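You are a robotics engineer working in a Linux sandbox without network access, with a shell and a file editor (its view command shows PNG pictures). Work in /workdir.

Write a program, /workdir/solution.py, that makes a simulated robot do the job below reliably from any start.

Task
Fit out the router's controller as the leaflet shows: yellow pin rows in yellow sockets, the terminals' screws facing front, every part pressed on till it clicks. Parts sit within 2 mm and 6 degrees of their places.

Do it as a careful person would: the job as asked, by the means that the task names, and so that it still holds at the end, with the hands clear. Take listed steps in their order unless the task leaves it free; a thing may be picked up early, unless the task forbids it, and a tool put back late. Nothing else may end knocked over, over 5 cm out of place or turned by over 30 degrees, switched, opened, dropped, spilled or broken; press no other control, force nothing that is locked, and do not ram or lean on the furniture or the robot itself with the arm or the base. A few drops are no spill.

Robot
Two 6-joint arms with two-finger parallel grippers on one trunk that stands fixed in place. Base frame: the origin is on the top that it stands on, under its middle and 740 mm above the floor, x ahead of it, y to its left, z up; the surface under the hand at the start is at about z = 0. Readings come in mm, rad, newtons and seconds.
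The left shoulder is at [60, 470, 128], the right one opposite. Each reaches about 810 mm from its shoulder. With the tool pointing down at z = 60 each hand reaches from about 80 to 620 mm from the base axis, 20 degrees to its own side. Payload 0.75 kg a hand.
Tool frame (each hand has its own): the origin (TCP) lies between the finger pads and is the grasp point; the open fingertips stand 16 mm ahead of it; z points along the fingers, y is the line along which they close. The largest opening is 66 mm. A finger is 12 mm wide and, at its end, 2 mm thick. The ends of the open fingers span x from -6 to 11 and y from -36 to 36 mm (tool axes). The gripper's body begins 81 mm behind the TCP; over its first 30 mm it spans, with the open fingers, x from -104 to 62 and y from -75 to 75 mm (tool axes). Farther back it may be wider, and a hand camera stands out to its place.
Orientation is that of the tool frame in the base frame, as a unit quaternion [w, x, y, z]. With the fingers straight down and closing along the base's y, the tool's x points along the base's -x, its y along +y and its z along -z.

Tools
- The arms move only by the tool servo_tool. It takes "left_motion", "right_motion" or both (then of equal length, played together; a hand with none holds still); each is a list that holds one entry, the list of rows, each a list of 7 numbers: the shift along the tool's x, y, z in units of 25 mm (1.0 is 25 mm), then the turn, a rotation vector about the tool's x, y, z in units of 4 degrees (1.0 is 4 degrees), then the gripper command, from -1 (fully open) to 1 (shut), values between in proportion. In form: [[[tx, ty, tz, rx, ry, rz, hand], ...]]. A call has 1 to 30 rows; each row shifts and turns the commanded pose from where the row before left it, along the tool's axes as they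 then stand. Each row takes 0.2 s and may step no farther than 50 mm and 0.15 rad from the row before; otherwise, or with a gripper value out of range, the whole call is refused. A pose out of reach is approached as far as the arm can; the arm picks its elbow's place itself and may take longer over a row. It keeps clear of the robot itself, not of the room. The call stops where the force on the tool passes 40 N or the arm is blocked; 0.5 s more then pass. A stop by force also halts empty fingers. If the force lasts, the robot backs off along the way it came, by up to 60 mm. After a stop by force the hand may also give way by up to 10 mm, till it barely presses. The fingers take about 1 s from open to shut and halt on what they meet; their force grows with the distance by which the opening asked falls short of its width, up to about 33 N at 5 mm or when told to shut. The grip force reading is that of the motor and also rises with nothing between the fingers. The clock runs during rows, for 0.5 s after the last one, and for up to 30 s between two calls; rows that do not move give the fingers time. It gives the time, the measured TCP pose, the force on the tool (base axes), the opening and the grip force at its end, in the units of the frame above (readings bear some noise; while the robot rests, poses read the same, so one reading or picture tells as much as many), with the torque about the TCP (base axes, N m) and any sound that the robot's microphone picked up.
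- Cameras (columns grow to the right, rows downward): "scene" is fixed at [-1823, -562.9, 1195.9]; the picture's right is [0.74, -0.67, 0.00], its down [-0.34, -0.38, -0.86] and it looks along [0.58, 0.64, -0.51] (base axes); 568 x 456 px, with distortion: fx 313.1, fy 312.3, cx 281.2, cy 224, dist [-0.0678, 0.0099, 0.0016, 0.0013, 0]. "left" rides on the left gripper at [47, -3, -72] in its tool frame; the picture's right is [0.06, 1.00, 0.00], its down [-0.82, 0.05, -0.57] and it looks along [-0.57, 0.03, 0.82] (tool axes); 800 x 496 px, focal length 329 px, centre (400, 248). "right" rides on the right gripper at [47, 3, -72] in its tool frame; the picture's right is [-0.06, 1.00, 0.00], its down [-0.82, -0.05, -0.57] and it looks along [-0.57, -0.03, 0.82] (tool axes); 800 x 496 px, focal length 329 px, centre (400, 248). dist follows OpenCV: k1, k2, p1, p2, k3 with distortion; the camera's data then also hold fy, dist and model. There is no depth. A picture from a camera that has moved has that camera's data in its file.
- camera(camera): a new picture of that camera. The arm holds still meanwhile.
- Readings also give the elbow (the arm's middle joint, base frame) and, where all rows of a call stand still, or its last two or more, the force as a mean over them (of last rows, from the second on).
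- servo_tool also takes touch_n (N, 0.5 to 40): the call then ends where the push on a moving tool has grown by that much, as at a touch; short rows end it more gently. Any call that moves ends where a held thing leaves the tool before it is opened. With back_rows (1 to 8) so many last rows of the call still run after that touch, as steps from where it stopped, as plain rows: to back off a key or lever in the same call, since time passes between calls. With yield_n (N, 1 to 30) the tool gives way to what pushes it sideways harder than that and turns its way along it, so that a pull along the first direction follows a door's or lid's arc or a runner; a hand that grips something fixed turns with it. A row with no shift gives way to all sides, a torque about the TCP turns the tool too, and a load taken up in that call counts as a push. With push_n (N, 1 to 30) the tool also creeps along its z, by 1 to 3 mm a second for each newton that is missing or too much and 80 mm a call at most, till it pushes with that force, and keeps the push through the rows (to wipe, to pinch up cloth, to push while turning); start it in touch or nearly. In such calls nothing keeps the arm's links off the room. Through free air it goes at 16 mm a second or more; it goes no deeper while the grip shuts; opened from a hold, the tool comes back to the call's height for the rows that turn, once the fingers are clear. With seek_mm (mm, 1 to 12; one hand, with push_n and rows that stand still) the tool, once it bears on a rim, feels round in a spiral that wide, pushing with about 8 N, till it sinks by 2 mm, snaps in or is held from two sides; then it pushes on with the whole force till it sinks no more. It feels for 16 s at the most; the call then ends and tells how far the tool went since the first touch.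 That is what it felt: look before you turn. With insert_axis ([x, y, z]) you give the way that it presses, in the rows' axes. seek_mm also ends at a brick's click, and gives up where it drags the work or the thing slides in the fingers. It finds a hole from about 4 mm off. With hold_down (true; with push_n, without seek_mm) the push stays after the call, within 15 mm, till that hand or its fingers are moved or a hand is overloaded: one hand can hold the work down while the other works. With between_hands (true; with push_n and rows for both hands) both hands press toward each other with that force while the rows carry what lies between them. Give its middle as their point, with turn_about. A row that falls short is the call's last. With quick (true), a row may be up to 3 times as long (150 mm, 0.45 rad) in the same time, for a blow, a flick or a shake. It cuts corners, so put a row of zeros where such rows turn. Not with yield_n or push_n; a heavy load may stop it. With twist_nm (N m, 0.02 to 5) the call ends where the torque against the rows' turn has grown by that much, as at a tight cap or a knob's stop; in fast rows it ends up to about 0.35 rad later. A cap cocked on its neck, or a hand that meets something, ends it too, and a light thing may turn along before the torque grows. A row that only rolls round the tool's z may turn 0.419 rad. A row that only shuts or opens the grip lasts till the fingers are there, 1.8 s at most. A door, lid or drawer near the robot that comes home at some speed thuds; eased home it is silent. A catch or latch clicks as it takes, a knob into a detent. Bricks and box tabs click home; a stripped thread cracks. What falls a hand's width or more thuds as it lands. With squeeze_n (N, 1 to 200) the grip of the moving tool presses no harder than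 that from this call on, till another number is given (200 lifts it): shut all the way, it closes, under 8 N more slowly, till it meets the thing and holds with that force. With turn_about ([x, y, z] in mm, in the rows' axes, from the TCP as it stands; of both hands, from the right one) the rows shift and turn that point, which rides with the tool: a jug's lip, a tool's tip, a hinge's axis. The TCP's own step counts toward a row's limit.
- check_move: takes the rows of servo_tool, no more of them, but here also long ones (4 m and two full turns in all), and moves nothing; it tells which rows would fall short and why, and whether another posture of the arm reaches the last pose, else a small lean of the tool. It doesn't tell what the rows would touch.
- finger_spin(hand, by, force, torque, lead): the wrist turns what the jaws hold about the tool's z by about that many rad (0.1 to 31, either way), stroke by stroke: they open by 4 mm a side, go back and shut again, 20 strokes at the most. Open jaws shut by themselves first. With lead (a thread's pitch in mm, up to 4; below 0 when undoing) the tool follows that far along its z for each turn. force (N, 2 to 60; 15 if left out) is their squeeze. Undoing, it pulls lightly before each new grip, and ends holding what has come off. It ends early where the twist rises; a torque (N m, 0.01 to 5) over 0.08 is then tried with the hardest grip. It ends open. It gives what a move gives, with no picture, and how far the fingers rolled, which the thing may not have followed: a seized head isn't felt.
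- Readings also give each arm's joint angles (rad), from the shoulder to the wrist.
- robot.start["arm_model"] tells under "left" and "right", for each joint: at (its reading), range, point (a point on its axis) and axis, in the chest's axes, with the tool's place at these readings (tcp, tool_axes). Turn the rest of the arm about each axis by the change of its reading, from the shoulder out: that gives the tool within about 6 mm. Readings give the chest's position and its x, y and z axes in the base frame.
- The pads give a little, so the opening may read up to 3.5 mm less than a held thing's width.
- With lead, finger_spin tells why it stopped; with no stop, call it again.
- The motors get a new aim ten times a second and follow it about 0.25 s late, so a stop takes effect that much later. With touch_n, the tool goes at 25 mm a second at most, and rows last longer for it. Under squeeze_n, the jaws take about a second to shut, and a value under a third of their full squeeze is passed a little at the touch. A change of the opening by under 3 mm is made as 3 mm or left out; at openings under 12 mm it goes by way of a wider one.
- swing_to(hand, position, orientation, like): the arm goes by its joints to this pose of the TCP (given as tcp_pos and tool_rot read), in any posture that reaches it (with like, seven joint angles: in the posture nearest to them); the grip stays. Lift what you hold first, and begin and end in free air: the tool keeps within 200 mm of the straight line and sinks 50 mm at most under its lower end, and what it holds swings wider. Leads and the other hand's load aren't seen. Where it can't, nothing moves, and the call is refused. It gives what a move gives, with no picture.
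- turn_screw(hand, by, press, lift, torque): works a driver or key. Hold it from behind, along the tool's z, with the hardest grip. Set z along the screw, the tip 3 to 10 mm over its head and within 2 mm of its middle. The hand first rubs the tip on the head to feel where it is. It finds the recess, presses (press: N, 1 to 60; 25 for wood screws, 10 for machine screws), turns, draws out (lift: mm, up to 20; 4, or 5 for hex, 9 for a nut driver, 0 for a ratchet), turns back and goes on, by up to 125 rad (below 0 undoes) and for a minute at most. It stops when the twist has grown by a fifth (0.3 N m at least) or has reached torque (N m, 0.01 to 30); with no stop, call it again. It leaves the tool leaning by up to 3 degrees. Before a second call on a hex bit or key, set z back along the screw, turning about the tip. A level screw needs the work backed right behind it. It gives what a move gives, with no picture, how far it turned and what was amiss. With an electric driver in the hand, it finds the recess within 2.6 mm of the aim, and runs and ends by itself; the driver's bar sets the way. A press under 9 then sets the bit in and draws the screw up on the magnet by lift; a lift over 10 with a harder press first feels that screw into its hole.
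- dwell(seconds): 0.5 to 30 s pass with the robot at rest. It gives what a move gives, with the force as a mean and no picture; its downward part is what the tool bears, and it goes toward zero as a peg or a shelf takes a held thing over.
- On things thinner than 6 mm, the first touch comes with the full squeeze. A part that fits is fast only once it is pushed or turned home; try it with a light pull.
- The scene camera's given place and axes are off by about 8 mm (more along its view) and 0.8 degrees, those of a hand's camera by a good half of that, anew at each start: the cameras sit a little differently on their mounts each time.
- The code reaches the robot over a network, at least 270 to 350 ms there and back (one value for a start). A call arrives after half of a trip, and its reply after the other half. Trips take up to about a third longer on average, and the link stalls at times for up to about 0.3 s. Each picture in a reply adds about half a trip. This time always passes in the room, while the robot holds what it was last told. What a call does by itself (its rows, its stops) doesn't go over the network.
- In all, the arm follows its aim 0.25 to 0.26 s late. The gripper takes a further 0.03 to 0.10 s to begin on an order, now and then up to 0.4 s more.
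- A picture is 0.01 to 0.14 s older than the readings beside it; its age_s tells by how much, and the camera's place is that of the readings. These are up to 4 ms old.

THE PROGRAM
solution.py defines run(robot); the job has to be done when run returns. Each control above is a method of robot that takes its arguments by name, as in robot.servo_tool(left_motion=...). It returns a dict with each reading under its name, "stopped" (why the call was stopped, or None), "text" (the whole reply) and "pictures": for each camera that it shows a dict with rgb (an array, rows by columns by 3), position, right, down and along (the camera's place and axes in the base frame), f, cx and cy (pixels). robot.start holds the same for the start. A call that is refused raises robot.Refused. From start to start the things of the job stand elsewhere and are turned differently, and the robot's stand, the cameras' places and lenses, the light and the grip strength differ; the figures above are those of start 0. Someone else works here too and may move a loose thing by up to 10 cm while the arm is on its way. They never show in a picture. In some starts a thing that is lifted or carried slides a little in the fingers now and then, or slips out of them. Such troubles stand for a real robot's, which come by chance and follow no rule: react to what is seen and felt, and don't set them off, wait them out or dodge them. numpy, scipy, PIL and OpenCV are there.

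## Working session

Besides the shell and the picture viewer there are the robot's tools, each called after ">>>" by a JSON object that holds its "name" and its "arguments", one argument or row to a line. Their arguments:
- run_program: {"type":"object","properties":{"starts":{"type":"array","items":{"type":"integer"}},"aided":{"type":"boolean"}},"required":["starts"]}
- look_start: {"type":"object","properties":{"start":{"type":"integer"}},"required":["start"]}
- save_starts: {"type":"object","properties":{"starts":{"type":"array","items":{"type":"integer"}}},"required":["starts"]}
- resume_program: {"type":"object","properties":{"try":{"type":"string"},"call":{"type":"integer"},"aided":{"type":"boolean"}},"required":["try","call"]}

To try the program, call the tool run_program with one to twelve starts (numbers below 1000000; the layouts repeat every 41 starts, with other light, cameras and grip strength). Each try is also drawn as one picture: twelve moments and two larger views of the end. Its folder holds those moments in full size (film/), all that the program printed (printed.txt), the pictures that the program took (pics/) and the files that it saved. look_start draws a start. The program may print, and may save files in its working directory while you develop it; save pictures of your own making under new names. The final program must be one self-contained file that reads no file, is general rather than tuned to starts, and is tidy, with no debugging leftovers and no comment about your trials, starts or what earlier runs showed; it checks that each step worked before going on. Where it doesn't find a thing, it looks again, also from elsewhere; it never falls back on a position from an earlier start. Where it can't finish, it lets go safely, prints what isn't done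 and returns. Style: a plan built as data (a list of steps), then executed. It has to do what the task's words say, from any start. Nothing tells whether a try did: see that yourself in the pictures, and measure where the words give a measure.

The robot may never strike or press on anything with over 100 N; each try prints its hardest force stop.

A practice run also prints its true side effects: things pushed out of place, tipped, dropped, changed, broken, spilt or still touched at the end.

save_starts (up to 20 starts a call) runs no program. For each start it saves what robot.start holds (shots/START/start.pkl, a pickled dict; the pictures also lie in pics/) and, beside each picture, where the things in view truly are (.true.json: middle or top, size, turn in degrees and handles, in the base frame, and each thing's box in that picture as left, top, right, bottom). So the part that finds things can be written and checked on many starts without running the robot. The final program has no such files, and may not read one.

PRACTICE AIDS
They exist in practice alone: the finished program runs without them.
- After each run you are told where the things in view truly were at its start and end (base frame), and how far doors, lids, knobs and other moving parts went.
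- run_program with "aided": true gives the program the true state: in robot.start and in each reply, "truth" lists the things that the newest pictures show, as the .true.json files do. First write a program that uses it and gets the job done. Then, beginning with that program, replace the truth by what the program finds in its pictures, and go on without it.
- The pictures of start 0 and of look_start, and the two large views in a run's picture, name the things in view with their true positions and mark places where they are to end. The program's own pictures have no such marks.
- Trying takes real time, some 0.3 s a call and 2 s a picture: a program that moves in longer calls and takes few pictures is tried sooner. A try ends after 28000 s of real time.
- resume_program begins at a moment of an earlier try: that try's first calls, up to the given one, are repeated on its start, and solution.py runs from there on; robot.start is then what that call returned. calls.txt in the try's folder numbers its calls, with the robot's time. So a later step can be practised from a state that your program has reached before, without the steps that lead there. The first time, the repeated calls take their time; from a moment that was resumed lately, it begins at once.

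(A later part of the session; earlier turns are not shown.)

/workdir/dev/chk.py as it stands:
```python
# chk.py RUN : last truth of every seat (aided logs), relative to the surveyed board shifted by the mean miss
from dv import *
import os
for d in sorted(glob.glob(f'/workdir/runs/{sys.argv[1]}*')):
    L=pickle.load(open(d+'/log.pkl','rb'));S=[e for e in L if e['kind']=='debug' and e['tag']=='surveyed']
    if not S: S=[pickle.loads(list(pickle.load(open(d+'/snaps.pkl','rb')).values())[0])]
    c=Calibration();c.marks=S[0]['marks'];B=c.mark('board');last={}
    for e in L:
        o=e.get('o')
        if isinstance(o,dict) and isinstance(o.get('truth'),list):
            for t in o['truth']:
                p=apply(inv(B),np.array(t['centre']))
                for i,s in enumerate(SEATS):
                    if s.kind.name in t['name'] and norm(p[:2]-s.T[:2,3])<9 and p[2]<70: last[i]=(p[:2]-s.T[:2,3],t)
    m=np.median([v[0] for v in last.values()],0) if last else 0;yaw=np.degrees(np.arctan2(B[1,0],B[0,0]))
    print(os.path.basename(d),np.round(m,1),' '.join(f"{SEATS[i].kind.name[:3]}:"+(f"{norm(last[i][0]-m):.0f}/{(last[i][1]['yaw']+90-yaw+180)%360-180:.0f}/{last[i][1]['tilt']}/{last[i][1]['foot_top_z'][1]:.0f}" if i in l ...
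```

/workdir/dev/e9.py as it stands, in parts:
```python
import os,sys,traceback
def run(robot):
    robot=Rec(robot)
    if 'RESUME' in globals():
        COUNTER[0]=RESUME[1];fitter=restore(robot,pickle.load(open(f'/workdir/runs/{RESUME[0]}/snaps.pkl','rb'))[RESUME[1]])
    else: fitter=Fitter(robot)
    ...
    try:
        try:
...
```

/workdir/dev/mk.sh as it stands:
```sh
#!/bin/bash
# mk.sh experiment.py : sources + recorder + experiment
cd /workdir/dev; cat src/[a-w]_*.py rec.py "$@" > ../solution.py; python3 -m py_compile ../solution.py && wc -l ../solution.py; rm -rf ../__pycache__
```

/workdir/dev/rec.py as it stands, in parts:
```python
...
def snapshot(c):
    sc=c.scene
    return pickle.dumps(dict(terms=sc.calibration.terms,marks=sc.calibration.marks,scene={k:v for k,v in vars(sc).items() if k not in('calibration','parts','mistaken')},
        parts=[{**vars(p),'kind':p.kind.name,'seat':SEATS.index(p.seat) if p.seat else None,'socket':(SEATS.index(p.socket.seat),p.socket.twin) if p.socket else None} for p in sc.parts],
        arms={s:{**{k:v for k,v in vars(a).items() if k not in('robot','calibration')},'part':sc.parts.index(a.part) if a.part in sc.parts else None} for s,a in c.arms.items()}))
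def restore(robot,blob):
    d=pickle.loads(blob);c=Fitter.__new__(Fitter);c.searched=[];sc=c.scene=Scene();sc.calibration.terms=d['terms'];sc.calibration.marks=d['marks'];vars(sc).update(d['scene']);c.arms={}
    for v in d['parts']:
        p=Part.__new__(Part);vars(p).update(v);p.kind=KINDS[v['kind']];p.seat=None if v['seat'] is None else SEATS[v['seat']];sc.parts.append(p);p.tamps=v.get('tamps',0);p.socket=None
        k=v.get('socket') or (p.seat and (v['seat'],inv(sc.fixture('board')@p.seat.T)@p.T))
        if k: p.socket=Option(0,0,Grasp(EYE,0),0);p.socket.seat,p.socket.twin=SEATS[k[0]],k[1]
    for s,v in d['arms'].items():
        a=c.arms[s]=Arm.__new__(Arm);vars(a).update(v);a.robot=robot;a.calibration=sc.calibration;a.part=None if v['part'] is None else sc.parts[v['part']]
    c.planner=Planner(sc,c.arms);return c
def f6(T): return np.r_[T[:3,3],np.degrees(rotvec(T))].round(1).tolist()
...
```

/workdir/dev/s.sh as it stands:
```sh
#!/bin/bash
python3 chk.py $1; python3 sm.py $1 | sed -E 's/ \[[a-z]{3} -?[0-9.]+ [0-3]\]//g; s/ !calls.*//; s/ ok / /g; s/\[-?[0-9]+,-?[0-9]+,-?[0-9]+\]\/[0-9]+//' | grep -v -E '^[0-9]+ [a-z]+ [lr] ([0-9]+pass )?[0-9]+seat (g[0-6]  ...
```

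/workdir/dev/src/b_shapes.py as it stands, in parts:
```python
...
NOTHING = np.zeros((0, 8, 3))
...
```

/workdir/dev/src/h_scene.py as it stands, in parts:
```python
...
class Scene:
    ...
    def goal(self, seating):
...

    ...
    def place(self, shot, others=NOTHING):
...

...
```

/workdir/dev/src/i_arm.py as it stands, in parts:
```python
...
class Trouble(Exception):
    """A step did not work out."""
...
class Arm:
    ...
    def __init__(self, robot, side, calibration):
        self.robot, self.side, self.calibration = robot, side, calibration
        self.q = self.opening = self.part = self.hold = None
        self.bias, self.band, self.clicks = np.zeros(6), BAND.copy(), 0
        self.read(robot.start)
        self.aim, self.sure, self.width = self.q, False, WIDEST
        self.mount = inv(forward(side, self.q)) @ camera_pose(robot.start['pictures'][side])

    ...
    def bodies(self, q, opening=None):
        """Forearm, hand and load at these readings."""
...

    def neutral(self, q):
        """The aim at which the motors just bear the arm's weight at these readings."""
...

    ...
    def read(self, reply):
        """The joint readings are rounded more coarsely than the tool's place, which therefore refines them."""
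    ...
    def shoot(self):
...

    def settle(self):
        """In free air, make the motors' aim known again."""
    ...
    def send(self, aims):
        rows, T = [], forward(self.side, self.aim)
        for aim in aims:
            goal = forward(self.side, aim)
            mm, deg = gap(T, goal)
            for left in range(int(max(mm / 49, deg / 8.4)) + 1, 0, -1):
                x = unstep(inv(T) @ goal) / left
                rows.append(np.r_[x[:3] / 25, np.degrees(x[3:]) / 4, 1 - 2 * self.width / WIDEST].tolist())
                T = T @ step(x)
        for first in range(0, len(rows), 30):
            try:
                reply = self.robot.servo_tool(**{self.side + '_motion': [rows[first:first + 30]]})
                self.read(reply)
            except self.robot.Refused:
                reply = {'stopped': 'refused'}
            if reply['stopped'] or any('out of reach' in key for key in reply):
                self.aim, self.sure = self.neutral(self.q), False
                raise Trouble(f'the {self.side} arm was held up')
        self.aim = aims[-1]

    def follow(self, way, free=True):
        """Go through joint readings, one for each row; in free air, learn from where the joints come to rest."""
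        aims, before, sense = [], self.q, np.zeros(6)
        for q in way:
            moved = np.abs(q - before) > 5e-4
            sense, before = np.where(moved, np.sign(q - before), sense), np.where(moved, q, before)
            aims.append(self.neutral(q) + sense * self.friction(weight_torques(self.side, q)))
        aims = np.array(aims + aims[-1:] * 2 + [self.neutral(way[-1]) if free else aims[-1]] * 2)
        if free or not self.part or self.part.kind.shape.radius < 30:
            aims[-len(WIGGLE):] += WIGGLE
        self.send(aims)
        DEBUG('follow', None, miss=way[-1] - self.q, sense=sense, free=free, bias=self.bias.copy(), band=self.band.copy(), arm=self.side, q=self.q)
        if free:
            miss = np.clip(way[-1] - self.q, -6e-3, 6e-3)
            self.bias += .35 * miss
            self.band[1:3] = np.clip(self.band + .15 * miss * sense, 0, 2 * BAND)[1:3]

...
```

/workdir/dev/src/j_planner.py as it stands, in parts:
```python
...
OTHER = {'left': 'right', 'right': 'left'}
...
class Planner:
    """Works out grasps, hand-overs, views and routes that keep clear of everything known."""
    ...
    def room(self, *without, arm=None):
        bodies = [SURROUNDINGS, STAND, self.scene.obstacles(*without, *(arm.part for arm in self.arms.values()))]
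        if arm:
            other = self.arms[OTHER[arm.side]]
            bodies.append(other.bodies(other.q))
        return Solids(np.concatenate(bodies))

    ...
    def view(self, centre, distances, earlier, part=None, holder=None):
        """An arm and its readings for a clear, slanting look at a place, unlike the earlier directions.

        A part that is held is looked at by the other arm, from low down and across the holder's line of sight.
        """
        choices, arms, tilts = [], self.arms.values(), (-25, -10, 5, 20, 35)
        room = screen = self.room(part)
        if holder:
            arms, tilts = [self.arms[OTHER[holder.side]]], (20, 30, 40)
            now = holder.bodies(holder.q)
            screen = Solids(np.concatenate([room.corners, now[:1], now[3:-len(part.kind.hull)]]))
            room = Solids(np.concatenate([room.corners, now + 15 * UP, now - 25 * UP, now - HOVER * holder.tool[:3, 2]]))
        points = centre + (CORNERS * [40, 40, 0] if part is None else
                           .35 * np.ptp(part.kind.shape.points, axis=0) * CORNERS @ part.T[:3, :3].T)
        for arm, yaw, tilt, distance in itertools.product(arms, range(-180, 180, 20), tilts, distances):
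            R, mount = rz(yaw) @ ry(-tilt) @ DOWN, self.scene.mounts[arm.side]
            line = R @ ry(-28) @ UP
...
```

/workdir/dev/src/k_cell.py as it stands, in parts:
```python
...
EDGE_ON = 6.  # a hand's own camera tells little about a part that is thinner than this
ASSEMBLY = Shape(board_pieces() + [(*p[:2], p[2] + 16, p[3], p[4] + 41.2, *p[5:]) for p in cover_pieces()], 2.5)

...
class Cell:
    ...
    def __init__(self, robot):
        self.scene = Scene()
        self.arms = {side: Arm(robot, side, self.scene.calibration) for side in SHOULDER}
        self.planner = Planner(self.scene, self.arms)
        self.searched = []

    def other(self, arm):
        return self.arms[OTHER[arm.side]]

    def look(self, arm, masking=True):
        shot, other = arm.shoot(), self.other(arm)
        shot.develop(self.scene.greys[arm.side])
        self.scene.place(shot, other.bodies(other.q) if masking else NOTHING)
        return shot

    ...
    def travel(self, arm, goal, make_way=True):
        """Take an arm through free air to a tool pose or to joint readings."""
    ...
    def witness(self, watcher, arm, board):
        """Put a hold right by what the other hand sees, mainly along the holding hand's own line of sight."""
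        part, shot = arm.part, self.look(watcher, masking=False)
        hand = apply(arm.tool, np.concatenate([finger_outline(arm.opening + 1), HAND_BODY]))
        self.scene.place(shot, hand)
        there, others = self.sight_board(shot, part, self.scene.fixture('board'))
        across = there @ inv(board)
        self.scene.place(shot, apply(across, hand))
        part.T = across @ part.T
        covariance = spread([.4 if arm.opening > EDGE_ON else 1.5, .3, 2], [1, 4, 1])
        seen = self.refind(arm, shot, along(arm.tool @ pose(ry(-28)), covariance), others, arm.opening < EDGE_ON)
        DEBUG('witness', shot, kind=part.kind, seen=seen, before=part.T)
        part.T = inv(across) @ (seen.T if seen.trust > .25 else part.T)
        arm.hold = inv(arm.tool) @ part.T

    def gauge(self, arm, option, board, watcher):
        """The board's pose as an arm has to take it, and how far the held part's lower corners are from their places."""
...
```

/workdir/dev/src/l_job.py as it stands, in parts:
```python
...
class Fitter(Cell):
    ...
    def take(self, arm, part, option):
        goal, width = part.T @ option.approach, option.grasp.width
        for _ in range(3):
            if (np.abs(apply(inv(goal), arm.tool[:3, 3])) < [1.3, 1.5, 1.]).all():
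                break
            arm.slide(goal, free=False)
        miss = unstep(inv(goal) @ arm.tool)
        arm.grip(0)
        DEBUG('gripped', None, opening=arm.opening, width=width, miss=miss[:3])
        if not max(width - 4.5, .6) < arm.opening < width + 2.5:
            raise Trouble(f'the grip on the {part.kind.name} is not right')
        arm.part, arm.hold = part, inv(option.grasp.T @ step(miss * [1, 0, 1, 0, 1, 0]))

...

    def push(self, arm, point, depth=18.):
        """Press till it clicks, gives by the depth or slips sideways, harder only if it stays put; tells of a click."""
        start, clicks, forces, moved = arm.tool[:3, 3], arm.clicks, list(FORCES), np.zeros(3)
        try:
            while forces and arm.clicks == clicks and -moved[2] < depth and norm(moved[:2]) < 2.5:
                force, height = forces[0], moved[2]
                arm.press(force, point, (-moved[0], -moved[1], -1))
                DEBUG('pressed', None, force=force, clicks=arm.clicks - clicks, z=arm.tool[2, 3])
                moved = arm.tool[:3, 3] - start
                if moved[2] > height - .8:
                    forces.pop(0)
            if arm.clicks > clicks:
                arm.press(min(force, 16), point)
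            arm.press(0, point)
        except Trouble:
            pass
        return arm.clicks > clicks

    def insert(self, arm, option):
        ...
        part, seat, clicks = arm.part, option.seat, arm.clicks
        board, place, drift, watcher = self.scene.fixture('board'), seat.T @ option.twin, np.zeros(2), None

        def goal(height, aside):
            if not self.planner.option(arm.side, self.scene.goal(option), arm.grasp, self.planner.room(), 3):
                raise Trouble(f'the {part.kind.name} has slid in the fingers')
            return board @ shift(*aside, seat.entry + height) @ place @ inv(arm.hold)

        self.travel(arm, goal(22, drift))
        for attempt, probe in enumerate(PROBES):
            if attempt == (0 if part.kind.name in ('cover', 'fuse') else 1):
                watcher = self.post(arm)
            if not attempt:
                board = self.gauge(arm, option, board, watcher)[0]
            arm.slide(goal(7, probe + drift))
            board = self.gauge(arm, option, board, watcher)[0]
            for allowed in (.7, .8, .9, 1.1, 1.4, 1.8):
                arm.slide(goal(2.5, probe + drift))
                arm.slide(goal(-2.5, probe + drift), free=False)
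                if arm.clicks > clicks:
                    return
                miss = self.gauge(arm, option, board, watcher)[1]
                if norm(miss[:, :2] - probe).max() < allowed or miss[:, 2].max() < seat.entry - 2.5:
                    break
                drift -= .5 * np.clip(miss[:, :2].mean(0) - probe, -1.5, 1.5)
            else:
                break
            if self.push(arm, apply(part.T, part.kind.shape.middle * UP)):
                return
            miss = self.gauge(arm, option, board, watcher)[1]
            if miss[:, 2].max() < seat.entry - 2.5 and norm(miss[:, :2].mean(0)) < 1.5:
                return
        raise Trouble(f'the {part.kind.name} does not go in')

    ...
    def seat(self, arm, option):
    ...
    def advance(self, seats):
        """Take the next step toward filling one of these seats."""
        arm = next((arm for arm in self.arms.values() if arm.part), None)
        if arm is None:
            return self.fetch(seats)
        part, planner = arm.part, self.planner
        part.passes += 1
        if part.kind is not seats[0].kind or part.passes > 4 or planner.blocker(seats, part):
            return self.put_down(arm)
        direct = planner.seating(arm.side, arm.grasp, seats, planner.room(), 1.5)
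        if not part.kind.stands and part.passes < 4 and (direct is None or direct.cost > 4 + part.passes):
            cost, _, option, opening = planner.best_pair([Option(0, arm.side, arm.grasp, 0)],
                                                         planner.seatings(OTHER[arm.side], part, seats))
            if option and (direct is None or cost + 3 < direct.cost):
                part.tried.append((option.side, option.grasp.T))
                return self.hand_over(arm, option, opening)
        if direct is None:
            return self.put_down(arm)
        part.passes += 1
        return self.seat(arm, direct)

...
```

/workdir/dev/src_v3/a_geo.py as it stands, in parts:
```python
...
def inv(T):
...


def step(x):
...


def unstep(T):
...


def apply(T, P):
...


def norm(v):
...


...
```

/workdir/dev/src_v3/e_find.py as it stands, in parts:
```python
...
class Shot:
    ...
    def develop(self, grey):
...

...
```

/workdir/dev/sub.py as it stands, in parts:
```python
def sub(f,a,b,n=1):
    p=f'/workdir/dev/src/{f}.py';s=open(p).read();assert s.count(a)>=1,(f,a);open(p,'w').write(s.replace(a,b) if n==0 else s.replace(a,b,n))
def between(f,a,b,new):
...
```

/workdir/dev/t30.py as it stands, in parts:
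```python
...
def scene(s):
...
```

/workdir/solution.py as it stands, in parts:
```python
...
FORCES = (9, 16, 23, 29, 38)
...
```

```bash
cd /workdir/dev; export OMP_NUM_THREADS=1; grep -n "self.other(\|OTHER\[" src/*.py | cut -c1-170; cat > ed_tmp.py <<'E'
from sub import *
import re
sub('i_arm',"self.q = self.opening = self.part = self.hold = None","self.q = self.opening = self.part = self.hold = self.partner = None")
sub('i_arm',"""                self.aim, self.sure = self.neutral(self.q), False
""","""                for arm in (self, self.partner):  # a stop resets the aims of both arms
                    arm.aim, arm.sure = arm.neutral(arm.q), False
""")
sub('i_arm',"""        if free:
            miss = np.clip(way[-1] - self.q, -6e-3, 6e-3)
""","""        if free and (not self.sure or np.abs(way[-1] - self.q)[:5].max() > .02):
            self.settle()
        elif free:
            miss = np.clip(way[-1] - self.q, -6e-3, 6e-3)
""")
sub('k_cell',"""        self.planner = Planner(self.scene, self.arms)
        self.searched = []

    def other(self, arm):
        return self.arms[OTHER[arm.side]]
""","""        self.planner = Planner(self.scene, self.arms)
        self.searched = []
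        for side, arm in self.arms.items():
            arm.partner = self.arms[OTHER[side]]
""")
sub('k_cell',"""        shot, other = arm.shoot(), self.other(arm)
        shot.develop(self.scene.greys[arm.side])
        self.scene.place(shot, other.bodies(other.q) if masking else NOTHING)""","""        shot = arm.shoot()
        shot.develop(self.scene.greys[arm.side])
        self.scene.place(shot, arm.partner.bodies(arm.partner.q) if masking else NOTHING)""")
for f in('k_cell','l_job'):
    p=f'src/{f}.py';s=open(p).read();open(p,'w').write(re.sub(r'self\.other\((\w+)\)',r'\1.partner',s))
sub('j_planner',"""            other = self.arms[OTHER[arm.side]]
            bodies.append(other.bodies(other.q))""","""            bodies.append(arm.partner.bodies(arm.partner.q))""")
sub('j_planner',"[self.arms[OTHER[holder.side]]]","[holder.partner]")
sub('l_job',"OTHER[arm.side]","arm.partner.side")
sub('k_cell',"""        part.T = inv(across) @ (seen.T if seen.trust > .25 else part.T)
        arm.hold = inv(arm.tool) @ part.T
""","""        if seen.trust > .25:
            change = unstep(inv(across @ arm.tool) @ seen.T @ inv(arm.hold))
            arm.hold = step(change * (ALONG_PADS if arm.opening < EDGE_ON else 1)) @ arm.hold
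        part.T = arm.tool @ arm.hold
""")
sub('k_cell',"ASSEMBLY =","ALONG_PADS = np.array([1, 0, 1, 0, 1, 0])  # the ways in which a part can shift and turn between the fingers\nASSEMBLY =")
sub('l_job',"miss * [1, 0, 1, 0, 1, 0]","miss * ALONG_PADS")
sub('l_job',"def push(self, arm, point, depth=18.):","def push(self, arm, point, depth, forces=FORCES):")
sub('l_job',"arm.clicks, list(FORCES), np.zeros(3)","arm.clicks, list(forces), np.zeros(3)")
sub('l_job',"""        self.travel(arm, goal(22, drift))
""","""        def inside(miss):
            return miss[:, 2].max() < seat.entry - 2.5 and norm(miss[:, :2].mean(0)) < 1.8

        self.travel(arm, goal(22, drift))
""")
sub('l_job',"< allowed or miss[:, 2].max() < seat.entry - 2.5:","< allowed or inside(miss):")
between('l_job',"            if self.push(arm, apply(part.T","        raise Trouble(f'the {part.kind.name} does not go in')",'''            for forces in (FORCES[:5], FORCES[4:]) if attempt < 4 else (FORCES,):
                if self.push(arm, part.centre, seat.entry + 2, forces):
                    return
                if not inside(self.gauge(arm, option, board, watcher)[1]):
                    break
            else:
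                return
''')
E
python3 ed_tmp.py; grep -n "def centre" -A3 src/h_scene.py; grep -n "self.middle" src/b_shapes.py; sed -i "s/if k not in('robot','calibration')/if k not in('robot','calibration','partner')/; s/    c.planner=Planner(sc,c.arms);return c/    for s,a in c.arms.items(): a.partner=c.arms[OTHER[s]]\n    c.planner=Planner(sc,c.arms);return c/" rec.py; grep -n "def step" -A8 src/a_geo.py
```

```text
src/j_planner.py:94:            other = self.arms[OTHER[arm.side]]
src/j_planner.py:223:                cost, pick, _, _ = self.best_pair(options, self.seatings(OTHER[side], part, seats))
src/j_planner.py:300:            arms, tilts = [self.arms[OTHER[holder.side]]], (20, 30, 40)
src/k_cell.py:28:        return self.arms[OTHER[arm.side]]
src/k_cell.py:31:        shot, other = arm.shoot(), self.other(arm)
src/k_cell.py:46:            self.park(self.other(arm))
src/l_job.py:15:        giver = self.other(arm)
src/l_job.py:60:        taker, part = self.other(giver), giver.part
src/l_job.py:234:                                                         planner.seatings(OTHER[arm.side], part, seats))
42:    def centre(self):
43-        return apply(self.T, self.kind.shape.middle)
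44-
45-    @property
134:        self.middle = (self.points.min(0) + self.points.max(0)) / 2
135:        self.radius = norm(self.points - self.middle).max()
50:def step(x):
51-    return pose(rot(x[3:6]), x[:3])
52-
53-
54-def unstep(T):
55-    return np.r_[T[:3, 3], rotvec(T)]
56-
57-
58-def apply(T, P):
```

```bash
cd /workdir/dev; ./mk.sh e9.py
```

```text
2261 ../solution.py
```

>>> {"name": "run_program", "arguments": {
  "starts": [14,15,16,17,18,19],
  "aided": true
}}

```text
start 14: the program ran to its end; ended at 1439 s after 602 calls; force stops 0; side effects: none; picture: runs/026_start14/film.png
truly, at the start (base frame, mm): stepper driver middle [451.0, 162.0, 11.0], turned 1.0 degrees; stepper driver middle [424.0, 288.0, 11.0], turned -88.0 degrees; stepper driver middle [347.0, 38.0, 17.0], turned 40.0 degrees; fuse middle [297.0, -13.0, 12.0], turned -94.0 degrees; motor terminal middle [344.0, 126.0, 21.0], turned -58.0 degrees; motor terminal middle [352.0, 200.0, 21.0], turned -109.0 degrees; motor terminal middle [302.0, 194.0, 16.0], turned -91.0 degrees; cover middle [206.0, -370.0, 8.0], turned 101.0 degrees; fan middle [439.0, -408.0, 14.0], turned 103.0 degrees; speed knob middle [323.0, -251.0, 9.0], turned 64.0 degrees; controller leaflet middle [574.0, -26.0, 133.0], turned -87.0 degrees
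truly, at the end (base frame, mm): relay middle [312.0, 16.0, 24.0], turned 91.0 degrees; motor terminal middle [267.0, 18.0, 22.0], turned -90.0 degrees; motor terminal middle [267.0, -70.0, 22.0], turned -90.0 degrees; motor terminal middle [267.0, -26.0, 22.0], turned -89.0 degrees; power terminal middle [267.0, -116.0, 22.0], turned -89.0 degrees; cover middle [333.0, -50.0, 50.0], turned -90.0 degrees; fan middle [333.0, -50.0, 59.0], turned 91.0 degrees; speed knob middle [312.0, -124.0, 55.0], turned 25.0 degrees; rest button middle [275.0, -608.0, 21.0], turned -90.0 degrees; stop pin middle [330.0, -608.0, 26.0], turned -90.0 degrees; heel post middle [385.0, -630.0, 31.0], turned -90.0 degrees; rest button middle [275.0, -660.0, 21.0], turned -90.0 degrees; stop pin middle [330.0, -660.0, 26.0], turned -90.0 degrees; heel post middle [385.0, -690.0, 31.0], turned -90.0 degrees; rest button middle [275.0, -712.0, 21.0], turned -90.0 degrees; stop pin middle [330.0, -712.0, 26.0], turned -90.0 degrees
##############################################################################################################################################################################################################################################################################################################################################################################################################################################################################################################################################################################################################################################################################################################################################################################################################################################################################################################################################################################################################################################################################################################################################################################################################################################################################################################################################################################################################################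#####################################################################################################################################################################################################################################################################################################################################################################################################################################################################################################################################################################################################################################################################################################################################################################################################################################################################################################################################################################################################################################################################################################################################################################

start 15: the program ran to its end; ended at 1506 s after 626 calls; force stops 0; side effects: none; picture: runs/026_start15/film.png
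truly, at the start (base frame, mm): stepper driver middle [323.0, 244.0, 17.0], turned 69.0 degrees; stepper driver middle [424.0, -40.0, 11.0], turned 144.0 degrees; processor module middle [181.0, 68.0, 8.0], turned 117.0 degrees; relay middle [368.0, 7.0, 18.0], turned 83.0 degrees; fuse middle [477.0, 344.0, 2.0], turned -112.0 degrees; motor terminal middle [356.0, 289.0, 16.0], turned -136.0 degrees; motor terminal middle [381.0, 221.0, 21.0], turned -71.0 degrees; motor terminal middle [342.0, 201.0, 21.0], turned -77.0 degrees; power terminal middle [269.0, 124.0, 9.0], turned 173.0 degrees; cover middle [286.0, -244.0, 8.0], turned -72.0 degrees; fan middle [459.0, -107.0, 14.0], turned 87.0 degrees; speed knob middle [484.0, -178.0, 9.0], turned 126.0 degrees; controller leaflet middle [623.0, 46.0, 133.0], turned -88.0 degrees
truly, at the end (base frame, mm): stepper driver middle [350.0, 0.0, 24.0], turned -90.0 degrees; processor module middle [312.0, 8.0, 20.0], turned -91.0 degrees; relay middle [312.0, 66.0, 24.0], turned 90.0 degrees; fuse middle [312.0, -42.0, 21.0], turned -89.0 degrees; motor terminal middle [267.0, 24.0, 22.0], turned -90.0 degrees; motor terminal middle [267.0, -20.0, 22.0], turned -90.0 degrees; motor terminal middle [267.0, 68.0, 22.0], turned -90.0 degrees; power terminal middle [267.0, -66.0, 22.0], turned -90.0 degrees; cover middle [333.0, 0.0, 50.0], turned -90.0 degrees; fan middle [333.0, 0.0, 59.0], turned 91.0 degrees; speed knob middle [312.0, -74.0, 55.0], turned 126.0 degrees; rest button middle [275.0, -558.0, 21.0], turned -90.0 degrees; stop pin middle [330.0, -558.0, 26.0], turned -90.0 degrees; heel post middle [385.0, -580.0, 31.0], turned -90.0 degrees; rest button middle [275.0, -610.0, 21.0], turned -90.0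 degrees; stop pin middle [330.0, -610.0, 26.0], turned -90.0 degrees
##########################################################################################################################################################################################################################################################################################################################################################################################################################################################################################################################################################################################################################################################################################################################################################################################################################################################################################################################################################################################################################################################################################################################################################################################################################################################################################################################################################################################################################################################################################################################################################################################################################################################################################################################################################################################################################################################################################################################################################################################################################################################################################################################################################################################################################################################################################################################################################################################################################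#########################################################################################################################################################################

start 16: the program ran to its end; ended at 1483 s after 634 calls; force stops 0; side effects: none; picture: runs/026_start16/film.png
truly, at the start (base frame, mm): stepper driver middle [448.0, 63.0, 11.0], turned 25.0 degrees; stepper driver middle [395.0, 245.0, 17.0], turned -100.0 degrees; stepper driver middle [347.0, 299.0, 17.0], turned 106.0 degrees; processor module middle [231.0, -74.0, 8.0], turned 37.0 degrees; relay middle [419.0, 417.0, 8.0], turned 145.0 degrees; fuse middle [437.0, -47.0, 2.0], turned 4.0 degrees; motor terminal middle [322.0, 345.0, 16.0], turned 115.0 degrees; motor terminal middle [309.0, 293.0, 21.0], turned -82.0 degrees; motor terminal middle [287.0, 231.0, 16.0], turned 97.0 degrees; power terminal middle [283.0, 121.0, 16.0], turned 10.0 degrees; cover middle [155.0, -217.0, 8.0], turned -148.0 degrees; fan middle [310.0, -227.0, 14.0], turned 117.0 degrees; speed knob middle [406.0, -296.0, 9.0], turned -138.0 degrees; controller leaflet middle [602.0, 98.0, 133.0], turned -93.0 degrees
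truly, at the end (base frame, mm): stepper driver middle [351.0, 50.0, 23.0], turned -90.0 degrees; processor module middle [312.0, 59.0, 20.0], turned -90.0 degrees; motor terminal middle [267.0, 74.0, 22.0], turned -90.0 degrees; motor terminal middle [267.0, 118.0, 22.0], turned -90.0 degrees; motor terminal middle [267.0, 30.0, 22.0], turned -90.0 degrees; power terminal middle [267.0, -16.0, 22.0], turned -90.0 degrees; cover middle [333.0, 50.0, 50.0], turned -90.0 degrees; fan middle [333.0, 50.0, 59.0], turned 0.0 degrees; speed knob middle [312.0, -24.0, 55.0], turned -162.0 degrees; rest button middle [275.0, -508.0, 21.0], turned -90.0 degrees; stop pin middle [330.0, -508.0, 26.0], turned -90.0 degrees; heel post middle [385.0, -530.0, 31.0], turned -90.0 degrees; rest button middle [275.0, -560.0, 21.0], turned -90.0 degrees; stop pin middle [330.0, -560.0, 26.0], turned -90.0 degrees; heel post middle [385.0, -590.0, 31.0], turned -90.0 degrees; rest button middle [275.0, -612.0, 21.0], turned -90.0 degrees
##################################################################################################################################################################################################################################################################################################################################################################################################################################################################################################################################################################################################################################################################################################################################################################################################################################################################################################################################################################################################################################################################################################################################################################################################################################################################################################################################################################################################################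#################################################################################################################################################################################################################################################################################################################################################################################################################################################################################################################################################################################################################################################################################################################################################################################################################################################################################################################################################################################################################################################################################################################################################################################

start 17: the program ran to its end; ended at 1374 s after 601 calls; force stops 0; side effects: none; picture: runs/026_start17/film.png
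truly, at the start (base frame, mm): stepper driver middle [342.0, 243.0, 11.0], turned -89.0 degrees; stepper driver middle [361.0, -140.0, 11.0], turned -56.0 degrees; fuse middle [406.0, 73.0, 2.0], turned -1.0 degrees; motor terminal middle [328.0, 107.0, 21.0], turned -80.0 degrees; motor terminal middle [283.0, 93.0, 21.0], turned -89.0 degrees; motor terminal middle [274.0, 141.0, 21.0], turned -120.0 degrees; cover middle [447.0, -455.0, 8.0], turned -131.0 degrees; fan middle [128.0, -226.0, 14.0], turned 177.0 degrees; speed knob middle [405.0, -137.0, 9.0], turned 56.0 degrees; controller leaflet middle [557.0, -46.0, 133.0], turned -88.0 degrees
truly, at the end (base frame, mm): stepper driver middle [301.0, -146.0, 23.0], turned -90.0 degrees; processor module middle [262.0, -91.0, 20.0], turned -89.0 degrees; relay middle [262.0, -34.0, 24.0], turned 91.0 degrees; motor terminal middle [217.0, -120.0, 22.0], turned -90.0 degrees; motor terminal middle [217.0, -76.0, 22.0], turned -90.0 degrees; motor terminal middle [217.0, -32.0, 22.0], turned -90.0 degrees; power terminal middle [217.0, -166.0, 22.0], turned -90.0 degrees; cover middle [283.0, -100.0, 50.0], turned -90.0 degrees; fan middle [283.0, -100.0, 59.0], turned 90.0 degrees; speed knob middle [262.0, -174.0, 55.0], turned 15.0 degrees; stop pin middle [280.0, -658.0, 26.0], turned -90.0 degrees; rest button middle [225.0, -658.0, 21.0], turned -90.0 degrees; heel post middle [335.0, -680.0, 31.0], turned -90.0 degrees; stop pin middle [280.0, -710.0, 26.0], turned -90.0 degrees; rest button middle [225.0, -710.0, 21.0], turned -90.0 degrees; heel post middle [335.0, -740.0, 31.0], turned -90.0 degrees
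################################################################################################################################################################################################################################################################################################################################################################################################################################################################################################################################################################################################################################################################################################################################################################################################################################################################################################################################################################################################################################################################################################################################################################################################################################################################################################################################################################################################################################################################################################################################################################################################################################################################################################################################################################################################################################################################################################################################################################################################################################################################################################################################################################################################################################################################################################################################################################################################################################################################################################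###################################################################################################

start 18: the program ran to its end; ended at 1336 s after 562 calls; force stops 0; side effects: none; picture: runs/026_start18/film.png
truly, at the start (base frame, mm): stepper driver middle [479.0, 161.0, 11.0], turned 24.0 degrees; stepper driver middle [334.0, 171.0, 17.0], turned -25.0 degrees; stepper driver middle [324.0, 61.0, 11.0], turned -91.0 degrees; relay middle [433.0, 307.0, 8.0], turned -108.0 degrees; fuse middle [373.0, 130.0, 12.0], turned -166.0 degrees; motor terminal middle [290.0, 249.0, 21.0], turned -83.0 degrees; cover middle [221.0, -345.0, 8.0], turned -93.0 degrees; fan middle [191.0, -67.0, 14.0], turned 156.0 degrees; speed knob middle [498.0, -372.0, 9.0], turned -14.0 degrees; controller leaflet middle [550.0, -94.0, 133.0], turned -84.0 degrees
truly, at the end (base frame, mm): processor module middle [312.0, -41.0, 21.0], turned -90.0 degrees; relay middle [312.0, 16.0, 24.0], turned 90.0 degrees; fuse middle [312.0, -91.0, 21.0], turned -89.0 degrees; motor terminal middle [267.0, 18.0, 22.0], turned -90.0 degrees; motor terminal middle [267.0, -70.0, 22.0], turned -90.0 degrees; motor terminal middle [267.0, -26.0, 22.0], turned -89.0 degrees; power terminal middle [267.0, -116.0, 22.0], turned -89.0 degrees; cover middle [333.0, -50.0, 50.0], turned -90.0 degrees; fan middle [333.0, -50.0, 59.0], turned 90.0 degrees; speed knob middle [312.0, -124.0, 55.0], turned -33.0 degrees; rest button middle [275.0, -608.0, 21.0], turned -90.0 degrees; stop pin middle [330.0, -608.0, 26.0], turned -90.0 degrees; heel post middle [385.0, -630.0, 31.0], turned -90.0 degrees; rest button middle [275.0, -660.0, 21.0], turned -90.0 degrees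; stop pin middle [330.0, -660.0, 26.0], turned -90.0 degrees; heel post middle [385.0, -690.0, 31.0], turned -90.0 degrees
####################################################################################################################################################################################################################################################################################################################################################################################################################################################################################################################################################################################################################################################################################################################################################################################################################################################################################################################################################################################################################################################################################################################################################################################################################################################################################################################################################################################################################################################################################################################################################################################################################################################################################################################################################################################################################################################################################################################################################################################################################################################################################################################################################################################################################################################################################################################################################################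###############################################################################################################################################################################################################################

start 19: the program ran to its end; ended at 1363 s after 594 calls; force stops 1, the hardest at 43 N; side effects: none; picture: runs/026_start19/film.png
truly, at the start (base frame, mm): processor module middle [89.0, -4.0, 8.0], turned 89.0 degrees; relay middle [304.0, -107.0, 8.0], turned 82.0 degrees; fuse middle [290.0, 279.0, 2.0], turned 157.0 degrees; cover middle [-21.0, -160.0, 8.0], turned -21.0 degrees; fan middle [278.0, -16.0, 14.0], turned -127.0 degrees; controller leaflet middle [456.0, -120.0, 133.0], turned -94.0 degrees
truly, at the end (base frame, mm): stepper driver middle [201.0, -54.0, 23.0], turned -90.0 degrees; stepper driver middle [201.0, -100.0, 23.0], turned -89.0 degrees; stepper driver middle [201.0, -146.0, 23.0], turned -89.0 degrees; cover middle [183.0, -100.0, 50.0], turned -90.0 degrees; fan middle [183.0, -100.0, 59.0], turned -89.0 degrees; speed knob middle [162.0, -174.0, 55.0], turned 107.0 degrees; controller leaflet middle [456.0, -120.0, 133.0], turned -94.0 degrees; heel post middle [235.0, -680.0, 31.0], turned -90.0 degrees; rest button middle [125.0, -658.0, 21.0], turned -90.0 degrees
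################################################################################################################################################################################################################################################################################################################################################################################################################################################################################################################################################################################################################################################################################################################################################################################################################################################################################################################################################################################################################################################################################################################################################################################################################################################################################################################################################################################################################################################################################################################################################################################################################################################################################################################################################################################################################################################################################################################################################################################################################################################################################################################################################################################################################################################################################################################################################################################################################################################################################################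###################################################################################################
```

```bash
cd /workdir/dev; export OMP_NUM_THREADS=1; ./s.sh 026; python3 t76.py 026; python3 t77.py driver 026 | sed 's/_*start//' | head -20; python3 t79.py fuse 026
```

```text
026_start14 [2.1 1.1] dri:0/-0/1/34 dri:0/1/0/34 dri:0/-0/0/34 mod:0/1/0/28 rel:0/-179/1/36 fus:1/-178/0/31 mot:0/-0/0/33 mot:0/1/0/33 mot:0/-0/0/33 pow:0/1/0/33 cov:0/-0/0/57 fan:0/-179/0/73 kno:0/115/0/64
026_start15 [ 1.2 -0.3] dri:0/0/1/35 dri:1/0/1/35 dri:0/1/0/34 mod:0/-1/1/28 rel:0/-180/0/35 fus:1/1/0/31 mot:0/0/0/33 mot:0/0/0/33 mot:0/0/0/33 pow:0/0/0/33 cov:0/0/0/57 fan:0/-179/1/74 kno:0/-144/0/64
026_start16 [-5.5  1.8] dri:1/2/0/34 dri:1/1/0/34 dri:1/1/0/34 mod:1/1/1/28 rel:1/1/2/36 fus:1/1/0/31 mot:1/1/0/33 mot:1/1/0/33 mot:1/1/0/33 pow:1/1/0/33 cov:0/1/0/57 fan:0/91/0/74 kno:1/-71/0/64
026_start17 [-3.1 -0.1] dri:1/-1/2/34 dri:1/-1/0/34 dri:1/-1/0/34 mod:1/-0/0/28 rel:1/180/2/36 fus:1/179/0/31 mot:2/-1/0/33 mot:1/-1/0/33 mot:1/-1/0/33 pow:2/-1/0/33 cov:0/-1/0/57 fan:0/179/1/73 kno:1/104/0/64
026_start18 [-4.3 -4.2] dri:1/-1/0/34 dri:1/-1/0/34 dri:1/-1/0/34 mod:1/-1/1/29 rel:1/179/1/36 fus:1/0/0/31 mot:1/-1/0/33 mot:1/0/0/33 mot:1/-1/0/33 pow:1/0/0/33 cov:0/-1/0/57 fan:0/179/0/73 kno:1/56/0/64
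026_start19 [-5.6  1.4] dri:0/-0/0/34 dri:0/1/0/34 dri:0/1/0/34 mod:0/1/1/28 rel:0/180/2/36 fus:0/2/0/31 mot:0/1/0/33 mot:0/1/0/33 mot:0/1/0/33 pow:0/-0/0/33 cov:0/-0/0/57 fan:0/1/1/74 kno:0/-163/0/64
== 026_start14;168 fuse l 179put !module is not where it was. ? ? ?
== 026_start15;!relay is not where it was.;32 relay l 43put;222 relay l 231pass 248seat !relay is not in hand as expected. 256seat !relay is not in hand as expected. 263put;269 relay l 278seat g3 F16  !there is no way to take hold of fuse.
== 026_start16;321 power l 330put;522 cover r 530seat !right arm was held up. !The cover has slipped out of fingers.
== 026_start17;135 driver l 144pass 160seat g4 F16  !module is not where it was.;369 motor l !motor terminal is not as expected.
== 026_start18;192 relay l !relay is not as expected. !relay is not where it was. ?;499 fan r 507seat g3 F16  [fan -0.0 5]
== 026_start19;160 module r 168seat g4 F19  [mod 0.2 4];193 relay r 201pass 216seat g6 F16  !there is no way to take hold of fuse.;486 cover r 494seat !right arm was held up. !The cover has slipped out of fingers.;
driver [(22.3, 1), (23.0, 15), (23.3, 1), (23.7, 1)]
module [(20.0, 5), (20.7, 1)]
relay [(23.7, 1), (24.0, 5)]
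fuse [(21.3, 6)]
motor terminal [(22.0, 18)]
power terminal [(22.0, 6)]
cover [(49.7, 6)]
fan [(59.0, 3), (59.3, 3)]
knob [(55.0, 6)]
14 S 68 10N:5.8/28 11N:5.5/28 13N:4.4/27 16N:3.9/26 18N:3.4/26 22N:0.0/23 15N:0.0/23
14 S 114 11N:5.6/28 11N:5.3/28 12N:4.4/27 14N:4.1/27 17N:3.5/26 23N:-0.1/23 20N:0.0/23
14 S 161 13N:4.4/27 14N:3.8/26 16N:0.1/23 16N:0.0/23
15 S 92 10N:5.7/28 11N:5.0/28 14N:4.2/27 14N:3.9/27 15N:3.4/26 16N:0.0/23 16N:0.0/23
15 S 140 10N:3.6/27 12N:3.4/27 11N:1.4/25 12N:0.7/25 10N:0.0/24
15 S 186 13N:3.3/27 13N:3.3/27 10N:0.6/24 11N:0.0/24
16 S 66 11N:5.5/28 12N:3.6/26 15N:3.6/26 12N:0.2/23 16N:0.0/23
16 S 114 15N:3.5/26 12N:3.5/26 10N:0.1/23 14N:0.0/23
16 S 164 10N:5.5/28 11N:5.5/28 14N:5.4/28 13N:3.8/26 16N:3.6/26 17N:0.0/23 20N:0.0/23
17 S 73 11N:5.5/28 15N:4.8/28 16N:3.1/26 15N:0.2/23 16N:0.0/23
17 S 127 10N:5.2/28 14N:4.8/28 15N:3.9/27 16N:3.6/26 11N:0.3/23 17N:0.0/23
17 S 176 12N:5.0/28 14N:4.1/27 15N:3.8/27 12N:0.3/23 16N:0.0/23
18 S 69 7N:5.5/28 10N:5.4/28 11N:4.7/28 14N:3.3/26 13N:0.3/23 18N:0.0/23
18 S 114 10N:5.6/28 13N:4.4/27 13N:4.1/27 14N:3.4/26 18N:0.0/23 17N:0.0/23
18 S 159 8N:4.1/27 13N:4.0/27 12N:0.7/24 12N:0.0/23
19 S 62 11N:5.4/28 13N:5.4/28 13N:4.1/27 13N:3.7/27 14N:0.2/23 20N:0.0/23
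19 S 111 9N:5.4/28 12N:4.0/27 14N:3.9/26 14N:0.1/23 14N:0.0/23
19 S 152 12N:3.8/27 13N:3.4/27 10N:0.8/24 12N:0.0/23
start14   298r view [0.6, -0.5, -0.6] tr 0.27 err -0.3,-0.6,1.1 -0.3,-0.1,0.2 0.1,-0.4,0.7
start15   331r view [0.6, -0.5, -0.6] tr 0.41 err 0.5,-0.5,0.8 -0.0,-0.6,0.2 0.4,-0.9,0.8 -0.1,0.1,0.6
start16   291l view [0.7, 0.6, -0.5] tr 0.48 err 0.1,-0.1,-0.5 0.3,0.6,0.1 0.3,0.1,0.0
start17   315r view [0.3, -0.6, -0.7] tr 0.28 err 0.0,-0.1,-0.8 -0.3,-0.2,-0.5 0.0,-0.7,-0.8
start18   264r view [0.6, -0.5, -0.6] tr 0.56 err 0.6,-0.1,0.1 0.3,0.2,0.3 0.2,0.2,0.3
start19   271r view [-0.7, -0.6, -0.5] tr 0.56 err -0.1,0.1,-0.1 0.2,0.5,0.1 -0.6,-0.8,-0.2
```

```bash
cd /workdir/dev; export OMP_NUM_THREADS=1; show(){ awk -v a=$2 -v b=$3 '($1+0>=a && $1+0<=b){p=1} ($1+0>b){p=0} p' ../runs/$1/printed.txt | cut -c1-150 | sed 's/trust //; s/share //; s/px .* moved//'; }; show 026_start16 522 560; python3 tr.py 026_start16 cover 526 548 | cut -c1-200; show 026_start19 486 520;  python3 tr.py 026_start19 cover 490 512 | cut -c1-200
```

```text
522 examine cover 0.97 1.00 moved [-1.0, -2.1, -2.1, -0.2, -0.2, -0.2]
522 PICK cover side right cost 0.72 at [156.0, -218.0, 6.0] tilt 0.0 width 46.6 opening 60.6 lean 15.0
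524 close_in cover 0.80 0.65 moved [0.1, 1.2, 0.4, -0.2, -0.1, 0.1]
526 close_in cover 0.77 0.59 moved [0.2, 0.1, 0.4, -0.2, -0.0, -0.0]
528 gripped opening 46.1 width 46.6 miss [-0.03, 0.64, -0.63]
530 inspect cover 0.64 0.52  [0.2, -0.1, -0.6, -0.1, 0.3, 0.1]
530 SEAT cover side right cost 0.88 y 0.0 opening 61.1 tool [0.1, -6.8, 23.6, -119.3, -119.5, -15.4]
Backing off: the right arm was held up.
The cover has slipped out of the fingers.
540 board edges 0.23 covered False moved [-0.6, -0.4, 0.7, 0.4, 0.1, 0.1]
542 examine cover 0.90 0.94 moved [-3.4, 7.5, 35.5, -18.2, 21.4, 10.5]
542 PICK cover side left cost 0.5 at [301.0, 30.0, 54.0] tilt 17.61 width 46.6 opening 60.6 lean 17.61
544 close_in cover 0.66 0.43 moved [-0.1, 0.2, -0.3, 0.3, 0.1, 0.1]
546 close_in cover 0.59 0.34 moved [0.0, -0.4, 0.2, -0.0, 0.0, -0.0]
549 gripped opening 46.1 width 46.6 miss [0.11, 0.18, 0.71]
551 inspect cover 0.52 0.27  [-0.1, 0.0, 0.5, -0.1, -0.1, 0.1]
551 SEAT cover side left cost 0.0 y 0.0 opening 61.1 tool [0.0, -2.5, 21.8, -127.0, -127.2, -0.2]
555 board edges 0.7 covered False moved [2.0, -3.7, -2.3, -0.3, -0.3, -0.5]
555 witness cover 0.77 0.89 moved [0.3, 0.5, 0.9, -0.3, 0.3, 0.0]
555 gauge miss [-0.44, 0.18, 28.98] worst 0.79 tilt 1.64
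557 board edges 0.65 covered False moved [2.2, -3.7, -2.4, -0.3, -0.4, -0.5]
557 witness cover 0.76 0.89 moved [-0.1, 0.5, -0.9, 0.1, -0.1, -0.1]
557 gauge miss [0.44, 0.01, 12.94] worst 0.45 tilt 0.3
560 board edges 0.67 covered False moved [2.2, -3.4, -2.1, -0.3, -0.3, -0.5]
560 witness cover 0.77 0.89 moved [0.1, 0.2, -0.3, -1.0, -0.0, -0.1]
560 gauge miss [-0.68, -0.88, 4.25] worst 1.15 tilt 4.34
526 truth [([155,-217,8],-148,0)]
527 r 8 [146.3, -219.7, 22.0] F [1.7, 5.8, -2.0] op 61.0 0.1  
528 r 1 [145.8, -219.9, 21.9] F [-1.0, 2.2, -0.7] op 46.1 33.0  
529 r 10 [146.2, -222.4, 58.6] F [1.5, -2.3, -1.6] op 46.1 32.6  
530 truth [([156,-221,44],-148,0)]
531 r 8 [147.4, -225.2, 101.5] F [1.0, -1.1, -4.8] op 46.1 33.3  
532 r 30 [273.3, -1.0, 116.9] F [-6.6, -12.3, -4.2] op 46.1 33.0  
533 r 16 [298.9, 22.9, 109.2] F [-0.3, 1.3, 1.4] op 0.0 25.7  stopped in row 5 (right hand): the held thing left the tool; the commanded pose is now the
534 r 1 [298.9, 22.9, 109.2] F [0.5, 1.1, 0.7] op 0.0 25.9  
535 r 1 [298.7, 22.9, 109.2] F [0.6, 0.9, 0.2] op 10.0 0.0  
537 r 19 [282.1, -385.8, 269.5] F [-1.0, -0.4, -0.1] op 10.0 0.0  
539 l 17 [291.7, 108.1, 144.0] F [4.9, -7.1, 3.7] op 66.0 0.1  
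540 truth [([296,33,53],-34,18)]
541 l 7 [290.4, 108.6, 144.4] F [3.2, -5.9, 2.1] op 66.0 0.0  
542 truth [([296,33,53],-34,18)]
543 l 13 [307.7, 53.0, 105.3] F [-2.8, 3.1, -1.8] op 61.0 0.1  
544 truth [([296,33,53],-34,18)]
545 l 8 [306.2, 45.2, 83.4] F [3.2, -4.4, 1.6] op 61.0 0.2  
546 truth [([296,33,53],-34,18)]
547 l 8 [303.3, 41.6, 67.6] F [-2.2, 2.3, -2.4] op 61.0 0.1  
548 l 7 [303.3, 41.4, 68.0] F [6.7, -8.2, -1.9] op 61.0 0.1  
486 examine cover 0.91 1.00 moved [1.0, -1.8, -0.1, 0.0, 0.1, -0.1]
486 PICK cover side right cost 0.31 at [-14.0, -164.0, 6.0] tilt 0.0 width 46.6 opening 60.6 lean 0.0
488 close_in cover 0.85 0.91 moved [-0.5, 1.3, -1.3, 0.3, -0.0, 0.0]
490 close_in cover 0.81 0.87 moved [0.0, 0.0, -0.0, 0.0, -0.0, 0.0]
492 gripped opening 46.2 width 46.6 miss [-0.19, -0.21, 0.83]
494 inspect cover 0.71 0.81  [0.2, -0.0, -0.1, 0.1, 0.0, 0.5]
494 SEAT cover side right cost 0.0 y 0.0 opening 61.2 tool [-2.9, -0.0, 21.1, 179.9, 0.8, -0.2]
Backing off: the right arm was held up.
The cover has slipped out of the fingers.
500 board edges 0.76 covered False moved [0.4, -2.4, 1.4, -0.9, 0.5, -0.1]
500 check cover 0.00 0.01 moved [0.0, 0.0, 0.0, 0.0, 0.0, 0.0]
502 examine cover 0.90 1.00 moved [1.2, -0.1, -2.0, 0.1, -0.1, -0.9]
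502 PICK cover side right cost 0.92 at [-14.0, -164.0, 6.0] tilt 0.0 width 46.6 opening 60.6 lean 0.0
504 close_in cover 0.55 0.44 moved [1.1, 0.2, -1.1, -0.1, -0.2, 0.0]
506 close_in cover 0.50 0.36 moved [0.3, 0.3, -0.1, -0.0, -0.1, 0.0]
508 gripped opening 46.2 width 46.6 miss [0.09, -0.07, 0.07]
510 inspect cover 0.45 0.27  [-0.4, -0.0, -0.2, 0.2, 0.1, 0.2]
510 SEAT cover side right cost 0.0 y 0.0 opening 61.2 tool [0.0, 2.1, 21.8, 127.4, -127.0, -0.2]
516 board edges 0.75 covered False moved [0.7, 2.3, -0.6, 0.2, -0.5, -0.5]
516 witness cover 0.84 0.89 moved [-0.6, 0.7, 1.1, -0.2, -0.2, 0.1]
516 gauge miss [-0.17, -0.36, 28.91] worst 0.5 tilt 1.41
518 board edges 0.7 covered False moved [0.9, 2.6, -0.2, 0.2, -0.5, -0.5]
518 witness cover 0.80 0.91 moved [0.1, -0.3, -0.5, -0.0, -0.0, -0.1]
518 gauge miss [-0.43, -0.64, 12.29] worst 0.87 tilt 0.47
490 truth [([-21,-160,8],-21,0)]
491 r 8 [-12.3, -173.3, 21.8] F [-1.3, 0.8, -0.2] op 60.9 0.0  
492 r 1 [-12.9, -172.9, 22.1] F [1.0, -2.0, -0.3] op 46.2 29.5  
493 r 10 [-14.3, -173.8, 59.1] F [-1.9, 2.2, -2.7] op 46.2 30.1  
494 truth [([-23,-161,45],-22,0)]
495 r 8 [-14.0, -173.3, 104.2] F [0.1, 1.9, 1.8] op 0.0 23.8  stopped in row 4 (right hand): the held thing left the tool; the commanded pose is now the
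496 r 1 [-14.0, -173.4, 104.1] F [0.2, 2.1, 2.4] op 0.0 23.2  
497 r 1 [-14.5, -173.1, 104.0] F [-0.9, 2.0, 1.7] op 9.9 0.1  
499 r 18 [55.6, -193.1, 139.7] F [-1.0, -0.6, -3.4] op 66.0 0.1  
500 truth [([-20,-161,8],-22,0)]
501 r 7 [55.9, -193.5, 142.3] F [0.7, -1.2, 0.5] op 66.0 0.1  
502 truth [([-20,-161,8],-22,0)]
503 r 9 [-13.9, -171.7, 57.3] F [0.4, -4.5, -2.8] op 60.9 0.1  
504 truth [([-20,-161,8],-22,0)]
505 r 8 [-13.7, -170.8, 36.5] F [-0.6, -0.6, -3.2] op 60.9 0.0  
506 truth [([-20,-161,8],-22,0)]
507 r 8 [-13.0, -169.8, 22.5] F [-0.3, -2.6, -2.4] op 60.9 0.0  
508 r 1 [-12.7, -169.4, 22.7] F [-1.8, 2.2, 0.1] op 46.2 30.2  
509 r 10 [-13.1, -168.5, 61.3] F [-0.4, 1.6, -1.8] op 46.2 29.7  
510 truth [([-20,-160,46],-22,0)]
511 r 8 [-13.9, -170.0, 107.2] F [-0.8, 1.9, -0.8] op 46.2 29.4  
512 r 14 [230.7, -219.6, 270.3] F [0.3, 1.7, -2.5] op 46.2 29.8  
```

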